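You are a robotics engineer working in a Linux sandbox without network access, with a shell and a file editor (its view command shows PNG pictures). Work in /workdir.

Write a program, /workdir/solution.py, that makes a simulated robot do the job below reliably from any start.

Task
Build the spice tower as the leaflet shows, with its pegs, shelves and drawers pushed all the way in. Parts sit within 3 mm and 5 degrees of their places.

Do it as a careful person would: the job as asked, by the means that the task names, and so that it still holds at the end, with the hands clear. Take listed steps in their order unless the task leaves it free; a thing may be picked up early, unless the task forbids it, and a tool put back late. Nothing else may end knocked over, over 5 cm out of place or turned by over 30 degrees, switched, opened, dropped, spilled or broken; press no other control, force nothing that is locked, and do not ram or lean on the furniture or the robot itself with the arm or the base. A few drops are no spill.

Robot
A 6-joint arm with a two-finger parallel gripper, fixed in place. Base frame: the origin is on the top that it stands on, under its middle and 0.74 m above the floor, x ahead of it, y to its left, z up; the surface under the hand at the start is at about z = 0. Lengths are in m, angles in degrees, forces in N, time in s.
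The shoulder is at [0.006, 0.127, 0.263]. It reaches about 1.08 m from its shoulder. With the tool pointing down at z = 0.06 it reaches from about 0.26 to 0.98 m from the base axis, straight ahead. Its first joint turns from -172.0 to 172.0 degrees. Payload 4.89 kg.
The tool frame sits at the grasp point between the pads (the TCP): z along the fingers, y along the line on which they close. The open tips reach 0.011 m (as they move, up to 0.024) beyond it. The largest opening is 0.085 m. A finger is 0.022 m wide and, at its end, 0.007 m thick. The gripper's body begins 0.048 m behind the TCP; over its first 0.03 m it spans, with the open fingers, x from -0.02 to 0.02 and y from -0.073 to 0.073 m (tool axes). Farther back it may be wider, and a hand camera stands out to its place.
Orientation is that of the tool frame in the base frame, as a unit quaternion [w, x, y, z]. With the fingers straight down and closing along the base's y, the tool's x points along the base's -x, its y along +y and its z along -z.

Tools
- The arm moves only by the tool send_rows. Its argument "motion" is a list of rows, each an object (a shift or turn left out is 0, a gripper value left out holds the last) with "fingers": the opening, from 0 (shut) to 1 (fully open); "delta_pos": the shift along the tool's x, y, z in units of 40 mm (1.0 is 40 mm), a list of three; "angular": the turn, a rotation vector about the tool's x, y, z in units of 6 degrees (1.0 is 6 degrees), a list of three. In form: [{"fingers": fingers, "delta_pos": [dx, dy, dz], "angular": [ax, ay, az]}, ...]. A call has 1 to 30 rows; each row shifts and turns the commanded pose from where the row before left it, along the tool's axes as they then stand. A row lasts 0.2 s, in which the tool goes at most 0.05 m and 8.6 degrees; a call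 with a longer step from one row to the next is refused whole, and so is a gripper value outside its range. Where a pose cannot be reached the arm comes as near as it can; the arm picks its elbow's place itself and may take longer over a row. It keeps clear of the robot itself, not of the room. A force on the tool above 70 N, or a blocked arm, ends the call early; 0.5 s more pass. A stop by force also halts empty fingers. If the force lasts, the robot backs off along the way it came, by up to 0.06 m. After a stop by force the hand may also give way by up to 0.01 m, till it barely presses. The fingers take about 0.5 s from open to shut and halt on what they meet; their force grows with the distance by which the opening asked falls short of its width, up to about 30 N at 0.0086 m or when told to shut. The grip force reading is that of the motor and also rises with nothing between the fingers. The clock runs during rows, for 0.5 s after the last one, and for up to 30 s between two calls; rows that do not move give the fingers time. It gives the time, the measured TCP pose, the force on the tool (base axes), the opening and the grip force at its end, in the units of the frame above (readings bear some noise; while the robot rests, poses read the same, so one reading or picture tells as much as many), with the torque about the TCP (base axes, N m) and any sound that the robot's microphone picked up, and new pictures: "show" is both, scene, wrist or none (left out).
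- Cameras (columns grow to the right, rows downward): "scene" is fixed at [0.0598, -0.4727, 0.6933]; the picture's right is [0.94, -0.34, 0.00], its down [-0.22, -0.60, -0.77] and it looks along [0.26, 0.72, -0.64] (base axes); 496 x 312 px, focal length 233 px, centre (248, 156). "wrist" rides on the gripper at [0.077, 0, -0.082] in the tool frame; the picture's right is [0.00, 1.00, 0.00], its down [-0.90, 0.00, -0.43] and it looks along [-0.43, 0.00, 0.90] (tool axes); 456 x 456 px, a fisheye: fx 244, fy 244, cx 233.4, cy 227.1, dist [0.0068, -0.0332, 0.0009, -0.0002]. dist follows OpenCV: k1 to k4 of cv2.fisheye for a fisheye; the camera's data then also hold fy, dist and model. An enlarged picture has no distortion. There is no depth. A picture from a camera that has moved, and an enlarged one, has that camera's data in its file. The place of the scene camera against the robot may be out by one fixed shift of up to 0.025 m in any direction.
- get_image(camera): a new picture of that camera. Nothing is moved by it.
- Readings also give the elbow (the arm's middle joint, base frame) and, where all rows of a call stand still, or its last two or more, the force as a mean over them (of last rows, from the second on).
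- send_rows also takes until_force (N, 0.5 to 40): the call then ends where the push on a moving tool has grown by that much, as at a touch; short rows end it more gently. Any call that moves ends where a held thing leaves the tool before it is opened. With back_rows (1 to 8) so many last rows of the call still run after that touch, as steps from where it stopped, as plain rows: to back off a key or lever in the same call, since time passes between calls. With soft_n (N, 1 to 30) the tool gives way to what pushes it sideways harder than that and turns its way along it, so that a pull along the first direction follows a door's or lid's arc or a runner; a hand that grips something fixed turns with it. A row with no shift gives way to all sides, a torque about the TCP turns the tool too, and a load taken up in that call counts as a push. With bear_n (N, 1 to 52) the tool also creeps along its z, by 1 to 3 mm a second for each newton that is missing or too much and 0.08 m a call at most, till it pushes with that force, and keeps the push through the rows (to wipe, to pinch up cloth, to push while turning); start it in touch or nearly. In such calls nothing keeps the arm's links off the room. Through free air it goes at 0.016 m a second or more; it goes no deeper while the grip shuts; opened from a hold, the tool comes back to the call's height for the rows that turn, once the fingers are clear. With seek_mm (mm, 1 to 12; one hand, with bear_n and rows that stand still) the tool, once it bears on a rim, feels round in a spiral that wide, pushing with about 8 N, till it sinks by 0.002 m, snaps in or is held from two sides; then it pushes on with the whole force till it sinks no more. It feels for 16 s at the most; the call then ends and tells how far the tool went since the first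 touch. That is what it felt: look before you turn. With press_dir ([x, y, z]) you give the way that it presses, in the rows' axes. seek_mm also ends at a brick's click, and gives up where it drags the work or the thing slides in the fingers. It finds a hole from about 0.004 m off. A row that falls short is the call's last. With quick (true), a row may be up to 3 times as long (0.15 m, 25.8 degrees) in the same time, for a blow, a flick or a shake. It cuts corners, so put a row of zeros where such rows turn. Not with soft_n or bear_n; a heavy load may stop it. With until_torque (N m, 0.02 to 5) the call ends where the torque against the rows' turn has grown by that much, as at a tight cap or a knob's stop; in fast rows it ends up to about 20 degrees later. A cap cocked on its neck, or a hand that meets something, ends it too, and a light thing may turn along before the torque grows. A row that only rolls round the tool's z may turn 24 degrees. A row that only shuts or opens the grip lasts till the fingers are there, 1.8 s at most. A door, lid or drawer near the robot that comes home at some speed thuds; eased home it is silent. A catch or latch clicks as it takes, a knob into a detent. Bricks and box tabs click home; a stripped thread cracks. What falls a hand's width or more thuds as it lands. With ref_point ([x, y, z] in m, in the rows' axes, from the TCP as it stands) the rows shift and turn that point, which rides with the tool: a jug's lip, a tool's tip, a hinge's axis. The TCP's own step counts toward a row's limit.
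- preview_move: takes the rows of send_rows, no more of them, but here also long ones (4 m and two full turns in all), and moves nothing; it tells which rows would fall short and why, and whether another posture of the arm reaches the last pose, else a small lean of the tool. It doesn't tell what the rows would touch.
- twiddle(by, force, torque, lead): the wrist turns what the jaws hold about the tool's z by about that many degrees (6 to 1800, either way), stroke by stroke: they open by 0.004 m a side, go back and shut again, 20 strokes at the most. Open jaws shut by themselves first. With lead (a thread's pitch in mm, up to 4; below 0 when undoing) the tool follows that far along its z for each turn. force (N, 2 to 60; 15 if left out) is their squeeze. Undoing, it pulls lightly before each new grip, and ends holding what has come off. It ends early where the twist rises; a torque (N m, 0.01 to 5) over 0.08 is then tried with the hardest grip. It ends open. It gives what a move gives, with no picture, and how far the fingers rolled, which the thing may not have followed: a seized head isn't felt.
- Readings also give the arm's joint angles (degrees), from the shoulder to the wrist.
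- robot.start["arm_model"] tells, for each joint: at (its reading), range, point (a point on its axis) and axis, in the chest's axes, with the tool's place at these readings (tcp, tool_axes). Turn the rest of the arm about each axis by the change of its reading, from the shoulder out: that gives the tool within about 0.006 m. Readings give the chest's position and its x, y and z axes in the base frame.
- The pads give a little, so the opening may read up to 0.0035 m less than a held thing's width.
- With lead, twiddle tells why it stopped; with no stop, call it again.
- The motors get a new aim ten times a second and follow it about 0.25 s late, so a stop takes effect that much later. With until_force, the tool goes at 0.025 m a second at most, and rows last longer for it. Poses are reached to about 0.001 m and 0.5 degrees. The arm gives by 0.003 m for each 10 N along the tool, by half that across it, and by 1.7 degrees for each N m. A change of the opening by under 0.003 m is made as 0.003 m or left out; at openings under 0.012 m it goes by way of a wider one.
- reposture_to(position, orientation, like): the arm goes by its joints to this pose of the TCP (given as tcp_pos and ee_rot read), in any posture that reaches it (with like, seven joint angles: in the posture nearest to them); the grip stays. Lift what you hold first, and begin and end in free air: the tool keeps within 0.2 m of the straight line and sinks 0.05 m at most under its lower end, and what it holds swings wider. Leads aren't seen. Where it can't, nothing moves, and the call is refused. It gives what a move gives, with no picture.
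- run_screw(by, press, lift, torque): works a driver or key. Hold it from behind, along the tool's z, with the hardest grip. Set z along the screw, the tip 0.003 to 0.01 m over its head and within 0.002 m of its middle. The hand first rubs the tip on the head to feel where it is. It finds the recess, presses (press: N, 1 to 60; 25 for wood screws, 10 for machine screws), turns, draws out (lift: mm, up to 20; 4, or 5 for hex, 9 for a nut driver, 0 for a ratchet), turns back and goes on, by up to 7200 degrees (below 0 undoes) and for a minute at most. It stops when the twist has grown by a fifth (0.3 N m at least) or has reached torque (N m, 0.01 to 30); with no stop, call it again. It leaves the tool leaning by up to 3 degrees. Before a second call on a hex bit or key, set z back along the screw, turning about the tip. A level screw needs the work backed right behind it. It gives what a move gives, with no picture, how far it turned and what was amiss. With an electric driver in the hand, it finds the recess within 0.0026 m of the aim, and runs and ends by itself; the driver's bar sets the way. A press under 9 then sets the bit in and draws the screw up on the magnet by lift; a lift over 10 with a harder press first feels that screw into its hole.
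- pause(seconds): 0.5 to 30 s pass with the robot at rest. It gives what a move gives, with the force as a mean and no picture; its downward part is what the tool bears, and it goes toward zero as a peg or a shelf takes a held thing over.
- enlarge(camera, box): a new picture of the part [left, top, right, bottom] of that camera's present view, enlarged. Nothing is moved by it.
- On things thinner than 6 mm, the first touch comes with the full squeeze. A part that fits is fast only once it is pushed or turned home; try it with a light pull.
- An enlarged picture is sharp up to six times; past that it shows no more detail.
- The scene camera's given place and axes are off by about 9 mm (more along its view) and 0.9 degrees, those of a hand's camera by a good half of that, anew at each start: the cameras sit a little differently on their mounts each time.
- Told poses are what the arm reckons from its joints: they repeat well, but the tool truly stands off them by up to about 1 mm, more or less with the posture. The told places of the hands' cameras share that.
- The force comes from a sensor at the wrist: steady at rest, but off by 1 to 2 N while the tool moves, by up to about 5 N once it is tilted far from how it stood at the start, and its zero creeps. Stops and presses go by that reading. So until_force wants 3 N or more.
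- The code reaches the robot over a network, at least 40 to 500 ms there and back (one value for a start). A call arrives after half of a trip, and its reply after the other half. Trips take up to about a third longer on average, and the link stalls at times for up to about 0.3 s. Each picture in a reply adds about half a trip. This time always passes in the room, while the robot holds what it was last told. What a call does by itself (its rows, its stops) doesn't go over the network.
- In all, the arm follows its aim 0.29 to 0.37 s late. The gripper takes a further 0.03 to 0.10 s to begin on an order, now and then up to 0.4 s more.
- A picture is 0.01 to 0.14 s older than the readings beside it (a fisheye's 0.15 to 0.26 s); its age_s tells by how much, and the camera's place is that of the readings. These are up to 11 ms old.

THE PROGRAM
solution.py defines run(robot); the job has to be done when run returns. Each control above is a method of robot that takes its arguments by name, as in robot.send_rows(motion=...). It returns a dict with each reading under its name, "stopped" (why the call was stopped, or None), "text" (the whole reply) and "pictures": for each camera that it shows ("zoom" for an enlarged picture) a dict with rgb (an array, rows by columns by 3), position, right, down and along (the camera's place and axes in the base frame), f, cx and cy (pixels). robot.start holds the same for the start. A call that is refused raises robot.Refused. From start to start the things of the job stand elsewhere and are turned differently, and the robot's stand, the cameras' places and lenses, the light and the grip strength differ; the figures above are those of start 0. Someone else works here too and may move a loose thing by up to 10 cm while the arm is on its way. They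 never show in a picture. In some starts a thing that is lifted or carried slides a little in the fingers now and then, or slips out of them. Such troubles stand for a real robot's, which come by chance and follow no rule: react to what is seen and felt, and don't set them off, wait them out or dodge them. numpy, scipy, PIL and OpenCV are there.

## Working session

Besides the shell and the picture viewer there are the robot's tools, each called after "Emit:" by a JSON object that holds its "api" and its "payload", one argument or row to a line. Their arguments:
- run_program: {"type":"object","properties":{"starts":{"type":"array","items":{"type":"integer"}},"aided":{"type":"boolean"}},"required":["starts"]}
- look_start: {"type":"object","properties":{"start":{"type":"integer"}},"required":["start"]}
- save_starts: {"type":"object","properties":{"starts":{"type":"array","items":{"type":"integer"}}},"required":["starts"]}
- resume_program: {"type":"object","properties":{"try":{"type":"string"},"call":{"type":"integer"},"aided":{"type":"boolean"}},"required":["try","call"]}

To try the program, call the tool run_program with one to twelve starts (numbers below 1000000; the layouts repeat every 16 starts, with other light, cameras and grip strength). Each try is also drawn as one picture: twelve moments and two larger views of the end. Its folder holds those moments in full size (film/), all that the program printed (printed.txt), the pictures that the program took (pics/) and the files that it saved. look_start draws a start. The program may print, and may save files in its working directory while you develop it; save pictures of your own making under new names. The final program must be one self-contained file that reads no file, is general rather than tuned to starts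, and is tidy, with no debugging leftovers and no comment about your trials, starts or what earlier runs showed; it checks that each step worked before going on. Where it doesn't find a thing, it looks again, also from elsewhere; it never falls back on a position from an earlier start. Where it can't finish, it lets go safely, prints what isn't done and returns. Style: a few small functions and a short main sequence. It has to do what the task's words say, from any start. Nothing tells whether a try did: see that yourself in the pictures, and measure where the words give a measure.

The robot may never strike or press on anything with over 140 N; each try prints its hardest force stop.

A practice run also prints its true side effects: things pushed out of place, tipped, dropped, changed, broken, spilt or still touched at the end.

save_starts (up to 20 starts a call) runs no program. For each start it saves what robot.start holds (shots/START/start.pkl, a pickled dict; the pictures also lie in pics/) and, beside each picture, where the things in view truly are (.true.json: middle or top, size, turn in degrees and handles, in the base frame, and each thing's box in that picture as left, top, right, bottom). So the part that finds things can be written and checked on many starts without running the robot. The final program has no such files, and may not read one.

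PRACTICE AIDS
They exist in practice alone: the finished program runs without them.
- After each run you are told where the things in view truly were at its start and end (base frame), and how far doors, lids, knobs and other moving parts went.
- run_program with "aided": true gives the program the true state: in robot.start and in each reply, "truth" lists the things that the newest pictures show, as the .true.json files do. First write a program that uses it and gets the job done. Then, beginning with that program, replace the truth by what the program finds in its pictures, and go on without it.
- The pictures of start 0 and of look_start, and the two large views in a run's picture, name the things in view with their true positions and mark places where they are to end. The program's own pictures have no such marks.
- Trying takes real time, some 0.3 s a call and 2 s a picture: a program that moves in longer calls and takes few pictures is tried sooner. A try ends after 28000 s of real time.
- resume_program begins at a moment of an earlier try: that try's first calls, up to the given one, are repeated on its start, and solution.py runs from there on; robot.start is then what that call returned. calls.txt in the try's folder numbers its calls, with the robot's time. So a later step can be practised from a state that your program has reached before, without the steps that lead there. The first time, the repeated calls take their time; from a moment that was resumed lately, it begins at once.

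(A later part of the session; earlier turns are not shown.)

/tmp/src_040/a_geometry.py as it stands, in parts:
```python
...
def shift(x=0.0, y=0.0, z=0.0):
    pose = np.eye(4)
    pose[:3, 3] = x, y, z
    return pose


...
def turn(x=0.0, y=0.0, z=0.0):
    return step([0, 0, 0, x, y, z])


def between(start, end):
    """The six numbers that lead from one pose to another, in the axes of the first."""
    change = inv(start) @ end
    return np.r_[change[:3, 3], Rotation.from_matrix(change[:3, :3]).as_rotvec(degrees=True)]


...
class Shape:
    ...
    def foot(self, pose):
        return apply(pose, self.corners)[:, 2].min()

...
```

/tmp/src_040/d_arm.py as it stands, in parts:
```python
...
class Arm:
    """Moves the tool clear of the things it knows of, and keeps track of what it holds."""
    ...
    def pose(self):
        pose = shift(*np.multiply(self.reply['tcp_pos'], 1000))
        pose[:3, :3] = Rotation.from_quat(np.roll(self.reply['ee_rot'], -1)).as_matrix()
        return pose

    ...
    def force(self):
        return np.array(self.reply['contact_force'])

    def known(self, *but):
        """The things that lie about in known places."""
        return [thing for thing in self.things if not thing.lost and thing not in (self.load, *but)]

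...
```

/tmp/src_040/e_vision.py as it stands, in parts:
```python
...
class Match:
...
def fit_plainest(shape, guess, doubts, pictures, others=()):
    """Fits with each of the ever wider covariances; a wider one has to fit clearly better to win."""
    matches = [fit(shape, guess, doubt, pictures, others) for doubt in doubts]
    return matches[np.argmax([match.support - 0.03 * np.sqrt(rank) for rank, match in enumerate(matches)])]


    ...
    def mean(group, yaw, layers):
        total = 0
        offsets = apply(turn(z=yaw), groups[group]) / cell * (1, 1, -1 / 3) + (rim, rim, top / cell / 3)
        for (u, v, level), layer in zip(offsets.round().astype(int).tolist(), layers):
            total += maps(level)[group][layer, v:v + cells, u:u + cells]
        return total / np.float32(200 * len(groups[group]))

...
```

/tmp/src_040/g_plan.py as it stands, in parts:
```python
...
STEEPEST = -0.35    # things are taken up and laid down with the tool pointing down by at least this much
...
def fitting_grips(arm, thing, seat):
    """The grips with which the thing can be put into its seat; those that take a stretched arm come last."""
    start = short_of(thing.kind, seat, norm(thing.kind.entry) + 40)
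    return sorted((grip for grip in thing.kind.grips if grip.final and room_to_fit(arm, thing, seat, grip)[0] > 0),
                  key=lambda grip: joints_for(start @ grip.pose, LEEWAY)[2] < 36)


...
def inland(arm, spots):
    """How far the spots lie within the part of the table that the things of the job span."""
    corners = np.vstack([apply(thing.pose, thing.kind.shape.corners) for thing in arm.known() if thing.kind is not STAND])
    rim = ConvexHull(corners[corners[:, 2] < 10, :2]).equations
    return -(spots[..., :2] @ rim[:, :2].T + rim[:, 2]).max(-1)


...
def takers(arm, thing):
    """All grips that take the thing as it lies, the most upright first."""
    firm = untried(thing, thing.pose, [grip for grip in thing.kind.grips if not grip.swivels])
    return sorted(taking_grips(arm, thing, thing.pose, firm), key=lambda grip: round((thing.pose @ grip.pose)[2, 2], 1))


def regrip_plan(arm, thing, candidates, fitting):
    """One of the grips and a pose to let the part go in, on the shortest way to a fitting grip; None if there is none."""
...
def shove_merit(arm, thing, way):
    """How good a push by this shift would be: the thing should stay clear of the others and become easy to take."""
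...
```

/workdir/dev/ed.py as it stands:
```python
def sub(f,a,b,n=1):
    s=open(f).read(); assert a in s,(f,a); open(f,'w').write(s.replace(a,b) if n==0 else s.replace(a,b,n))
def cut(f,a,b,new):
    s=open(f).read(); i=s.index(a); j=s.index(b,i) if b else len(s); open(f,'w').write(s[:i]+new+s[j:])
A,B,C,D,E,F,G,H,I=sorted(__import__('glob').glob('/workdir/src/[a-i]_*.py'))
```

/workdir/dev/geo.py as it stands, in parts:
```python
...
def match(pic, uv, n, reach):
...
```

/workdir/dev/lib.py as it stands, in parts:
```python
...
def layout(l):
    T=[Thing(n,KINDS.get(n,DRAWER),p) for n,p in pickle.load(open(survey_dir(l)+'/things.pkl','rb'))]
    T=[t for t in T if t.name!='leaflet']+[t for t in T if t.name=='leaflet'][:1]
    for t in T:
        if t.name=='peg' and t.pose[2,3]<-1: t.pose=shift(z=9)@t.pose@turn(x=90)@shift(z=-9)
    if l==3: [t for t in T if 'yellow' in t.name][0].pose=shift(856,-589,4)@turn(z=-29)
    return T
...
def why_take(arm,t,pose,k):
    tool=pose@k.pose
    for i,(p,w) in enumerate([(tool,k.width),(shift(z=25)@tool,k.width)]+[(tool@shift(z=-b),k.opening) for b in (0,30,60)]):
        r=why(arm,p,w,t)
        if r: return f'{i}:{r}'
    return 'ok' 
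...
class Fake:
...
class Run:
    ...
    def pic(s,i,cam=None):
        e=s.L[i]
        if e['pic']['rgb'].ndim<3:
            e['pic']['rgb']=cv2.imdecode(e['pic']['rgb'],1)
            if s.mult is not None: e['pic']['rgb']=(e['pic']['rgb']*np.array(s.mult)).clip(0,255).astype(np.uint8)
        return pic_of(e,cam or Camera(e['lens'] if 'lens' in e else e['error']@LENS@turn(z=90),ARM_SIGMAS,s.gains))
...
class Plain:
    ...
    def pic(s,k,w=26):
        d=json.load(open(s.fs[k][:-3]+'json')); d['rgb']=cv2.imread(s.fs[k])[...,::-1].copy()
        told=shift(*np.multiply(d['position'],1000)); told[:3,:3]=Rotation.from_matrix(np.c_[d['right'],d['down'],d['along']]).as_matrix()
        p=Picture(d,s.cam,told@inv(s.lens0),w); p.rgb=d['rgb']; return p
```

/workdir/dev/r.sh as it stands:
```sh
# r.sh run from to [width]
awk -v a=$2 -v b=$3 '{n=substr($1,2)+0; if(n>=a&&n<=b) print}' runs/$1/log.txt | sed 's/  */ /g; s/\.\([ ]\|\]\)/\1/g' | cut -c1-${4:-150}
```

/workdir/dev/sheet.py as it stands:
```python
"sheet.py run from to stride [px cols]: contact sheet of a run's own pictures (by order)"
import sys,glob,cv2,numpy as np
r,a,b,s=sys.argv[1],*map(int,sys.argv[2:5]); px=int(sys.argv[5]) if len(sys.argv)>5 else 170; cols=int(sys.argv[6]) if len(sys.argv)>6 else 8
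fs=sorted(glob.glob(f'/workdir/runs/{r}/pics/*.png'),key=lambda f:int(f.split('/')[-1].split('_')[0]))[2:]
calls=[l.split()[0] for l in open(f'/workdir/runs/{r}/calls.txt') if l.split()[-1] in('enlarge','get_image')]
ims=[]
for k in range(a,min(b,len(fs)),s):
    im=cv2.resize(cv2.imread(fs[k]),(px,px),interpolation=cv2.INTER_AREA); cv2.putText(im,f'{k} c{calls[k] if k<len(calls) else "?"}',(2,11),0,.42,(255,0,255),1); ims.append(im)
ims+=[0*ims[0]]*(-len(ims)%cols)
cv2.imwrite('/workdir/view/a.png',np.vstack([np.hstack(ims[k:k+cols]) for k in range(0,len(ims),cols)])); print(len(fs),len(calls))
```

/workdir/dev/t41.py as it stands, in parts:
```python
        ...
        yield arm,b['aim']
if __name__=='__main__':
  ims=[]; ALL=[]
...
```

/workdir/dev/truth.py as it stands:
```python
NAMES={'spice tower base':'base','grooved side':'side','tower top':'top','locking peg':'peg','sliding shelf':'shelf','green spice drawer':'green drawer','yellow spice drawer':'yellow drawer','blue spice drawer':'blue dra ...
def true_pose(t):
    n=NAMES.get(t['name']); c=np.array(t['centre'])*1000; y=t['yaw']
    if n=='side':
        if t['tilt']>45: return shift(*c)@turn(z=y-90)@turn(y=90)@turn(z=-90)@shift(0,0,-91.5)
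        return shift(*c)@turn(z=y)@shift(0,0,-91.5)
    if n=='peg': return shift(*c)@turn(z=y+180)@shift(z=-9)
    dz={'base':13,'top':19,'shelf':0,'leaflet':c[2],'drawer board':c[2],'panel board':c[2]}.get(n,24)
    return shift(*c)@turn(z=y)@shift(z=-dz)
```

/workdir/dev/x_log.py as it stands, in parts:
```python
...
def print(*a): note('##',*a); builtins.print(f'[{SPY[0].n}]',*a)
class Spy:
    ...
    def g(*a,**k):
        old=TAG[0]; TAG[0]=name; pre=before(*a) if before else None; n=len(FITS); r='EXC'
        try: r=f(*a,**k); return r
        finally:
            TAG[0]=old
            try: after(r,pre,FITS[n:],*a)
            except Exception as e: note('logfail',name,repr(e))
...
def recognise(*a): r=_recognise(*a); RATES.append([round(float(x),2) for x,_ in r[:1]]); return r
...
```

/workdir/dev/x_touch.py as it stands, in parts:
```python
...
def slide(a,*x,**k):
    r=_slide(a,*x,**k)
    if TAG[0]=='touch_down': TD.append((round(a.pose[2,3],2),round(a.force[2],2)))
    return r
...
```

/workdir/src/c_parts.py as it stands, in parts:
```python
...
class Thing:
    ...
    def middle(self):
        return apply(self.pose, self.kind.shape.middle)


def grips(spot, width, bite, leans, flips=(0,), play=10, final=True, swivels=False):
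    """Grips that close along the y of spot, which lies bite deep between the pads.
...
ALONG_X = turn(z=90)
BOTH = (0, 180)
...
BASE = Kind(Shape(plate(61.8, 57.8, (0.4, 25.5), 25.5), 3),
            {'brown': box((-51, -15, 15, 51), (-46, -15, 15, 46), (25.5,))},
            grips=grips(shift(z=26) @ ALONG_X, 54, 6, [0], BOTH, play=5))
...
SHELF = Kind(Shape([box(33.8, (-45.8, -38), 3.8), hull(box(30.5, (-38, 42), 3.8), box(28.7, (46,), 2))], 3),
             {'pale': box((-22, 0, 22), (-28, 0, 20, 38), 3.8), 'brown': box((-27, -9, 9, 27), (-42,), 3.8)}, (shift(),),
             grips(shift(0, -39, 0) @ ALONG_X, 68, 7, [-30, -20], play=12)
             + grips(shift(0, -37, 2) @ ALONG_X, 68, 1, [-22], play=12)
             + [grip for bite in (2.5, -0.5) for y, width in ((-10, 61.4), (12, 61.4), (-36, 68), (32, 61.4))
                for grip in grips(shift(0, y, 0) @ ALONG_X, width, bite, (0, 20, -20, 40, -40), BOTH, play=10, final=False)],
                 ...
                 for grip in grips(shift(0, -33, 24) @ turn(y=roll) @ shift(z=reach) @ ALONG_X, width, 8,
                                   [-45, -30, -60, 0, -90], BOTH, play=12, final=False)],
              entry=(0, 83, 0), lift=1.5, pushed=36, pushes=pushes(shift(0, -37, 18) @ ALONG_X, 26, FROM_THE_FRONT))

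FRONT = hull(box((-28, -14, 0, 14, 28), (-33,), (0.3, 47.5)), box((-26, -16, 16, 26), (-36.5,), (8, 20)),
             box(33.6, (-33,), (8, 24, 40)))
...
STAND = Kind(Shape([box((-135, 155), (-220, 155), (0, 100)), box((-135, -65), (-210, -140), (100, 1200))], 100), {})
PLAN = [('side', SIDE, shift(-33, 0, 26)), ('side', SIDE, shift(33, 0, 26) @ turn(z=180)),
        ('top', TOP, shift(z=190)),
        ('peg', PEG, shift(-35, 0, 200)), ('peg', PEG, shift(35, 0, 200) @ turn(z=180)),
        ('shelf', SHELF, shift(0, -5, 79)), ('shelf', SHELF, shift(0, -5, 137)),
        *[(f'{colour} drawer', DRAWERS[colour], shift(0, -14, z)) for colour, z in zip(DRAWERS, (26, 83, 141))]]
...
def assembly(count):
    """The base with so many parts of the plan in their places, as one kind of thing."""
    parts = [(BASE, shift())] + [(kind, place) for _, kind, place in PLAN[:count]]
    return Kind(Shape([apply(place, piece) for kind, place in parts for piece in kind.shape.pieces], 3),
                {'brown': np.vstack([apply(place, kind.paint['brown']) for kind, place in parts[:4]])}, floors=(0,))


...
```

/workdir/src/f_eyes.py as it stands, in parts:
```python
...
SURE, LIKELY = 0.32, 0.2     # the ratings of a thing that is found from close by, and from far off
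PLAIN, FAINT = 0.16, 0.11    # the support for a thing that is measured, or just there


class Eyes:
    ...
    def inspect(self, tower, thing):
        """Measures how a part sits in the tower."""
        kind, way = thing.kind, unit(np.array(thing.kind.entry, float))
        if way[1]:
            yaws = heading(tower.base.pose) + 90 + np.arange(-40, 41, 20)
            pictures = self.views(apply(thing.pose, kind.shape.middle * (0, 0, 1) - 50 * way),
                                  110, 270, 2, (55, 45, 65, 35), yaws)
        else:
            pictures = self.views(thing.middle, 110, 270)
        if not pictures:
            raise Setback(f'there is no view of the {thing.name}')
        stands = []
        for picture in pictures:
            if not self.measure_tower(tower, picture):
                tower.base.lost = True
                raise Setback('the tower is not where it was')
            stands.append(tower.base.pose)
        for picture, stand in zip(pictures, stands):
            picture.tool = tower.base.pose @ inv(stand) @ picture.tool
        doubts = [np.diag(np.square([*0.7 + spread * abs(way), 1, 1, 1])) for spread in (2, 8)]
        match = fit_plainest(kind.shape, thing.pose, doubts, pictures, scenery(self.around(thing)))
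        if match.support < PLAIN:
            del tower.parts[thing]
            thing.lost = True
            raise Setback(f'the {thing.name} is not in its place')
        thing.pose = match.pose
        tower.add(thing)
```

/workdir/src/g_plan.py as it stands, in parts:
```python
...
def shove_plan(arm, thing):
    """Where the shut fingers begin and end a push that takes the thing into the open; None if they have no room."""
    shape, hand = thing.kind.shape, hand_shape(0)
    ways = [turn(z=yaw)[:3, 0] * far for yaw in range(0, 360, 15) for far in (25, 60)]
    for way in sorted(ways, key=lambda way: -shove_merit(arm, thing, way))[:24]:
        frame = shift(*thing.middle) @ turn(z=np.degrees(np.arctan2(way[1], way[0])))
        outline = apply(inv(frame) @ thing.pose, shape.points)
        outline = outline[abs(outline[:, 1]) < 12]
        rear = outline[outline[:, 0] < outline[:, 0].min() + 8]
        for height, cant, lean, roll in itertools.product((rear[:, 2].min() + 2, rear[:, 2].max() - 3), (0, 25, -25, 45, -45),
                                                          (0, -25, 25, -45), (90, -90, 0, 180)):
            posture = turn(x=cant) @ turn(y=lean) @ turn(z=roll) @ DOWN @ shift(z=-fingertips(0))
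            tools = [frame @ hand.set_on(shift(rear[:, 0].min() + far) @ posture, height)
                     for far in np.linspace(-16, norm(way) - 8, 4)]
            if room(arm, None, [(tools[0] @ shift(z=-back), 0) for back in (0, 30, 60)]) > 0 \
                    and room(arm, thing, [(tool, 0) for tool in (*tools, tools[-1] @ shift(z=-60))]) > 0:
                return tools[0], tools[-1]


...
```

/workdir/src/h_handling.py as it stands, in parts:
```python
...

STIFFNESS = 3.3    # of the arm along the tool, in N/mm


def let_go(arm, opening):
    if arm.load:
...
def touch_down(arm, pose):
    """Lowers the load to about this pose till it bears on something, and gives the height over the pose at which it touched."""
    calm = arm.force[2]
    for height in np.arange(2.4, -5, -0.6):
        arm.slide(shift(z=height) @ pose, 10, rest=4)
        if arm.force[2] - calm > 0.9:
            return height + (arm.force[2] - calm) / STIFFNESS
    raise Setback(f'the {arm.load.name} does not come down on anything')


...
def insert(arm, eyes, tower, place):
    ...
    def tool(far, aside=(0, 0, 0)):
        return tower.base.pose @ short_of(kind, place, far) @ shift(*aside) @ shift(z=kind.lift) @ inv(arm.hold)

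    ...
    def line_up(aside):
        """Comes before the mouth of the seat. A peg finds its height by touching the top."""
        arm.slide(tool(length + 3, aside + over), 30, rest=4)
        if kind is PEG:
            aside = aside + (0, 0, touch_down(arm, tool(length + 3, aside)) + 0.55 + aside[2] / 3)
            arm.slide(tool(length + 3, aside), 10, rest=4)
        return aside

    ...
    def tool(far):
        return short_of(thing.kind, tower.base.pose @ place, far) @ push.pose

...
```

```bash
cd /workdir; r=$(ls runs | tail -1); dev/r.sh $r 0 9999 210 | grep -E 'bias|touch|sway|inspect|##|hold|ease' | cut -d' ' -f1,4-
```

```text
[241 ease 0.14 off [ 0.3 0.1 -0.1 0 -0.1 0.1] F [-0.4 0 0.3]
[245 hold [6.13, 4.13, 6.13, 6.13, 6.13] [-0.3 0 -0.2 -0 -0 0 ] err[-0.6 -0.2 -0.9] tilt 0.1/0
[245 bias 4 2 -4
[248 hold [1.13, 1.13, 15.14, 1.13, 1.13] [-0.4 0 -0.3 -0 -0 0 ] err[ 0.4 0.1 -0.1] tilt 0.1/0
[250 hold [3.13, 3.13, 3.13, 3.13, 3.13] [-0.4 0 -0.3 -0 -0 0 ] err[-0.2 -0.2 -0.8] tilt 4.0/4
[251 ## Setback: the peg does not sit right in the fingers.
[253 hold [0.12, 3.13, 0.12, 0.12, 3.13] [ 1.2 0 -1.4 -0 -4 0 ] err[-0.1 -0.2 1.7] tilt 0.0/4
[255 ease 4.29 off [ 0 0 -0 0 -0 0] F [-1.6 0.5 -2.4]
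[266 ease 0.01 off [ 0.1 0 -0 -0 -0.1 0.1] F [0.7 0.6 0.3]
[270 hold [41.23, 40.23, 41.23, 41.23, 41.23] [-0.1 0 -0.1 -0 0 -0 ] err[ 0.1 0.5 -0.9] tilt 0.2/0
[270 bias 0 -1.50 4
[273 hold [37.23, 36.23, 37.23, 36.23, 37.23] [-0.2 0.1 -0.1 -0 0 -0 ] err[-0.1 0.5 -1 ] tilt 0.0/0
[275 hold [35.23, 34.23, 35.23, 35.23, 34.23] [-0.3 0.1 -0.2 -0 -0 -0 ] err[-0.2 -0.1 -0.4] tilt 3.8/4
[285 touch -1.28 F0 0.70 2.2:0.6 2.2:0.4 1.1:0.6 1.2:0.5 0.1:0.1 -0.8:0.4 -0.8:-0.2 -1.4:1.7
[290 ease -0.04 off [-0 -0.1 -0 0.1 -0.2 -0 ] F [0.5 0.6 0.8] [-0.2 0.2 0.9] [0.5 0.2 0.9] [ 1.3 -0.1 -0.2]
[291 sway 7.11 [31.21]
[303 ease -0.01 off [-0 -0.2 -0.2 0.1 0 0.1] F [-0.5 -0.2 -0 ] [ 0.3 0.3 -0.3] [-0 0.2 -1.3] [ 0 -0.1 -0.5] [-0.3 -0 -0.1]
[309 inspect peg [45.44, 45.44] [-0.8 -0.1 -0.1 0.1 -0.1 -0.1] err[ 0.5 0.5 -1.4] tilt 0.1/0
[314 ease -0.25 off [ 0.3 -0.1 0.2 -0.1 0.1 -0 ] F [ 0.7 -0.5 0.2]
[318 hold [42.23, 42.23, 42.23, 42.23, 42.23] [-0.2 0 -0.2 0 0 -0 ] err[ 0.3 0.7 -1 ] tilt 0.4/0
[318 bias 0 0 0
[322 hold [35.23, 36.23, 35.23, 35.23, 35.23] [-0.3 0 -0.2 -0 0 -0 ] err[ 0.1 -0.4 -1 ] tilt 0.2/0
[324 hold [36.23, 36.23, 36.23, 36.23, 35.23] [-0.3 0 -0.2 -0 -0 -0 ] err[ 0.3 0.6 -1.5] tilt 0.2/0
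[333 touch -0.35 F0 0.80 2.4:0.9 2.4:0.6 1.2:0.7 -0.0:0.7 -0.0:0.6 -0.0:0.6 -0.2:2.8
[338 ease 0.05 off [ 0 0.2 0.1 -0.1 -0.2 0 ] F [-0.3 -0.6 0.7] [ 0.2 -0.4 0.4] [ 0.3 -0.6 1.3] [ 0.5 -0.2 1.1]
[339 sway 0.89 [33.2]
[351 ease 0.41 off [ 0.3 0.2 0.3 0 -0.1 0 ] F [-0 -0.5 -0.2] [-0.1 -0.6 -0.4] [ 0.5 -0.5 0 ] [-0.1 -0.2 0.3] [ 0.4 -0.9 -0.1]
[357 inspect peg [47.45, 47.45] [-0.9 -0.1 -0 0 -0.2 -0.2] err[-0.3 -0.2 -1.2] tilt 0.1/0
```

```bash
cd /workdir; cat > /tmp/e6.py <<'EOF'
exec(open('dev/ed.py').read())
sub(H,'''    calm = arm.force[2]
    for height in np.arange(2.4, -5, -0.6):
        arm.slide(shift(z=height) @ pose, 10, rest=4)
        if arm.force[2] - calm > 0.9:
            return height + (arm.force[2] - calm) / STIFFNESS
''','''    forces = []
    for height in np.arange(3.6, -5, -0.6):
        arm.slide(shift(z=height) @ pose, 10, rest=4)
        if forces and arm.force[2] - np.mean(forces) > 1.1:
            return arm.pose[2, 3] - pose[2, 3]
        forces.append(arm.force[2])
''')
sub(H,'''STIFFNESS = 3.3    # of the arm along the tool, in N/mm


''','')
sub(H,'''            arm.slide(tool(length + 3, aside), 10, rest=4)
''','''            for height in (2, 0):
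                arm.slide(tool(length + 3, aside + (0, 0, height)), 10, rest=4)
''')
sub(F,"        if match.support < PLAIN:\n            del tower","        if match.support < (SHADED if kind is SHELF else PLAIN):\n            del tower")
sub(F,"PLAIN, FAINT = 0.16, 0.11    # the support for a thing that is measured, or just there\n","PLAIN, FAINT = 0.16, 0.11    # the support for a thing that is measured, or just there\nSHADED = 0.06                # and for one that shows only its dark edge in the tower\n")
EOF
python3 /tmp/e6.py; cat > dev/t48.py <<'EOF'
exec(open('/workdir/dev/lib.py').read())
R=Plain('040_start111',(462,-367,-72)); B=shift(462,-367)@turn(z=-72)
for k in (113,117,120,121,122):
    p=R.pic(k,68 if k<121 else 26); m=fit_plainest(assembly(6).shape,B,[np.diag(np.square([s,s,.3,.1,.1,s])) for s in (1,4)],[p]); print(k,between(B,m.pose)[[0,1,5]],round(m.support,2))
EOF
timeout 200 python3 dev/t48.py; python3 dev/sheet.py 040_start120 168 264 3 170 8
```

```text
113 [-0.75  0.06 -0.12] 0.28
117 [-0.54 -1.48 -0.27] 0.19
120 [-1.   -1.11 -0.36] 0.19
121 [-1.1  -0.88 -0.45] 0.31
122 [0.83 0.76 3.75] 0.28
345 345
```

View /workdir/view/a.png

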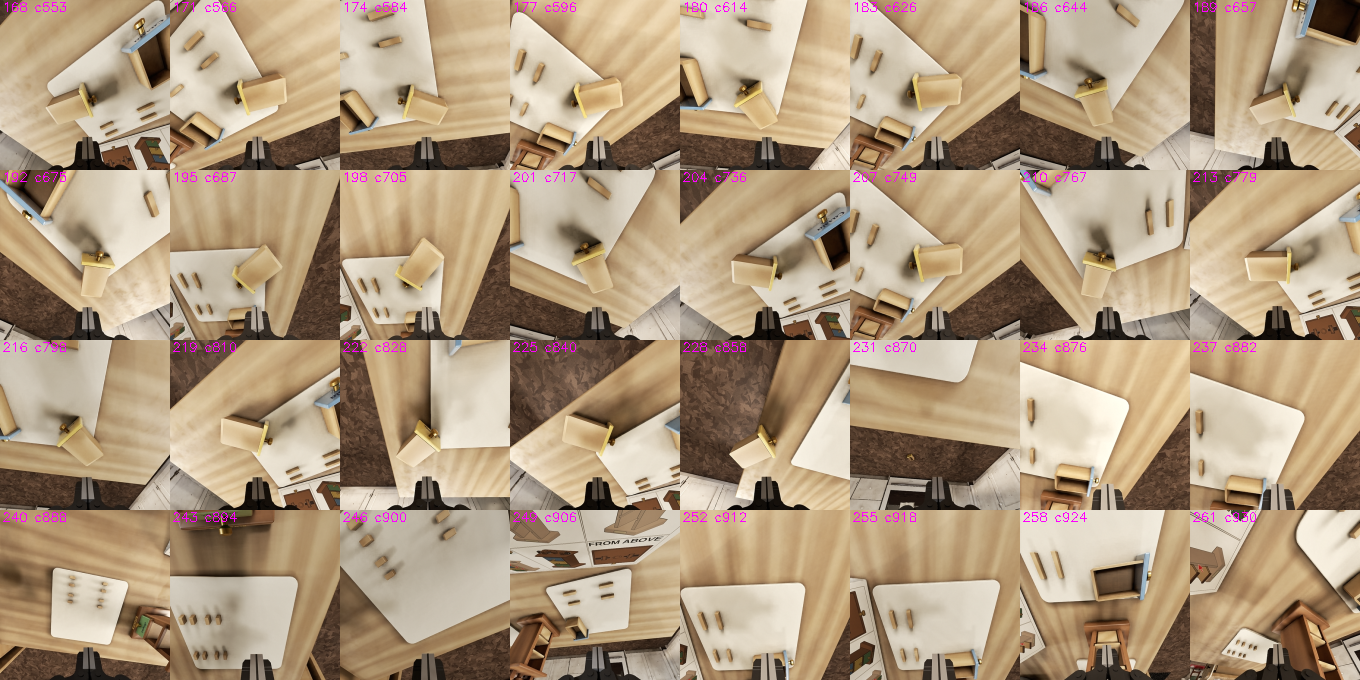

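```bash
cd /workdir; cat > /tmp/e7.py <<'EOF'
exec(open('dev/ed.py').read())
sub(C,'''[-45, -30, -60, 0, -90], BOTH, play=12, final=False)],
''','''[-45, -30, -60, 0, -90], BOTH, play=12, final=False)]
              + [grip for roll, width in ((0, 53), (90, 44.4), (-90, 44.4), (180, 53))
                 for grip in grips(shift(0, 41, 22) @ turn(y=roll) @ ALONG_X, width, 6, [45, 62, 90], BOTH, play=12, final=False)],
''')
sub(G,'''    for way in sorted(ways, key=lambda way: -shove_merit(arm, thing, way))[:24]:''','''    ways = [way for way in ways if inland(arm, thing.middle + way) > min(inland(arm, thing.middle), 30)]
    for way in sorted(ways, key=lambda way: -shove_merit(arm, thing, way))[:24]:''')
EOF
python3 /tmp/e7.py; cat > dev/t49.py <<'EOF'
exec(open('/workdir/dev/lib.py').read())
def scene(l,site,done,leaf=None):
    arm=Arm(Fake(l)); T=layout(l); arm.things=[Thing('stand',STAND,shift())]+T; left=list(T)
    for t in T:
        if t.kind is BASE: t.pose=site
    for n,k,pl in PLAN[:done]: t=[t for t in left if t.name==n][0]; left.remove(t); t.pose=site@pl
    return arm
def report(arm,y,site):
    t0=time.time(); fit_=fitting_grips(arm,y,site@PLAN[8][2]); K=y.kind.grips; tk=takers(arm,y)
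    plan=regrip_plan(arm,y,tk,fit_); print('fitting',[K.index(g) for g in fit_],'takers',[K.index(g) for g in tk],'plan',plan and (K.index(plan[0]),plan[1][:3,3].round(),plan[1][2,:3].round(1)),round(time.time()-t0))
if __name__=='__main__':
    site=shift(654,8)@turn(z=-44); arm=scene(0,site,8); y=[t for t in arm.things if 'yellow' in t.name][0]
    y.pose=shift(1053,348)@turn(z=-72); report(arm,y,site)
    print({k:why_take(arm,y,y.pose,g) for k,g in enumerate(y.kind.grips) if not (w:=why_take(arm,y,y.pose,g)).startswith('0:ik') and (y.pose@g.pose)[2,2]<STEEPEST})
    R=Plain('040_start120',(360,-477,-173)); site=shift(359,-483)@turn(z=-86); arm=scene(8,site,8); y=[t for t in arm.things if 'yellow' in t.name][0]
    for ks in ((168,169),(180,181)):
        P=[R.pic(k,0) for k in ks]; m=recognise(y.kind,P,np.array([700,-520,30.]),80,arm.known(y)); y.pose=m[0][1]
        print(round(m[0][0],2),y.middle.round(),'up',y.pose[2,:3],'foot',y.kind.shape.foot(y.pose).round(1)); report(arm,y,site)
EOF
timeout 500 python3 dev/t49.py
```

```text
fitting [0, 1] takers [] plan None 2
{0: '0:leaflet-32', 46: '0:side-0,top-10,leaflet-42', 50: '0:leaflet-46', 52: '0:top-19,leaflet-23', 54: '0:leaflet-42', 56: '0:table-9'}
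0.45 [ 695. -499.   31.] up [-0.   -0.03 -1.  ] foot 7.6
fitting [] takers [88, 89] plan None 2
0.44 [ 672. -523.   31.] up [-0.   -0.02 -1.  ] foot 7.6
fitting [] takers [88] plan None 2
```

```bash
cd /workdir && ls && ls src dev && wc -l src/* && cat dev/build.sh
```

```text
__pycache__
dev
pics
runs
shots
solution.py
src
start0
view
dev:
E5.npy
arm0.py
base0.py
build.sh
bundle.py
e1.py
ed.py
errors.pkl
geo.py
h1.py
h2.py
h3.py
h4.py
h_job_old.py
holds.py
leaf.py
lib.py
lights.py
lights2.py
m.py
meas2.py
measure.py
mkcache.py
mont.py
mounts.pkl
mounts2.pkl
moves.py
probe.py
r.sh
resume.py
sheet.py
show.py
show2.py
slides.py
snap.py
spots.py
sum.py
surv.py
t1.py
t10.py
t11.py
t12.py
t2.py
t3.py
t4.py
t40.py
t41.py
t42.py
t43.py
t44.py
t45.py
t46.py
t47.py
t48.py
t49.py
t5.py
t6.py
t7.py
t8.py
t9.py
tints.py
towers.py
truth.py
v1.py
v10.py
v2.py
v3.py
v4.py
v5.py
v6.py
v7.py
v8.py
v9.py
w1.py
w10.py
w11.py
w12.py
w13.py
w14.py
w15.py
w16.py
w2.py
w20.py
w21.py
w22.py
w23.py
w3.py
w4.py
w5.py
w6.py
w7.py
w8.py
w9.py
wides.py
x_cache.py
x_collect.py
x_drop.py
x_layouts.py
x_log.py
x_peg.py
x_pegwin.py
x_phys.py
x_pivot.py
x_settle.py
x_state.py
x_survey.py
x_touch.py

src:
a_geometry.py
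b_hand.py
c_parts.py
d_arm.py
e_vision.py
f_eyes.py
g_plan.py
h_handling.py
i_job.py
   161 src/a_geometry.py
    73 src/b_hand.py
   202 src/c_parts.py
   259 src/d_arm.py
   428 src/e_vision.py
   213 src/f_eyes.py
   244 src/g_plan.py
   161 src/h_handling.py
   244 src/i_job.py
  1985 total
#!/bin/bash
cd /workdir; cat src/[a-z]_*.py "$@" > solution.py; python3 -c "import solution" && wc -l solution.py
```

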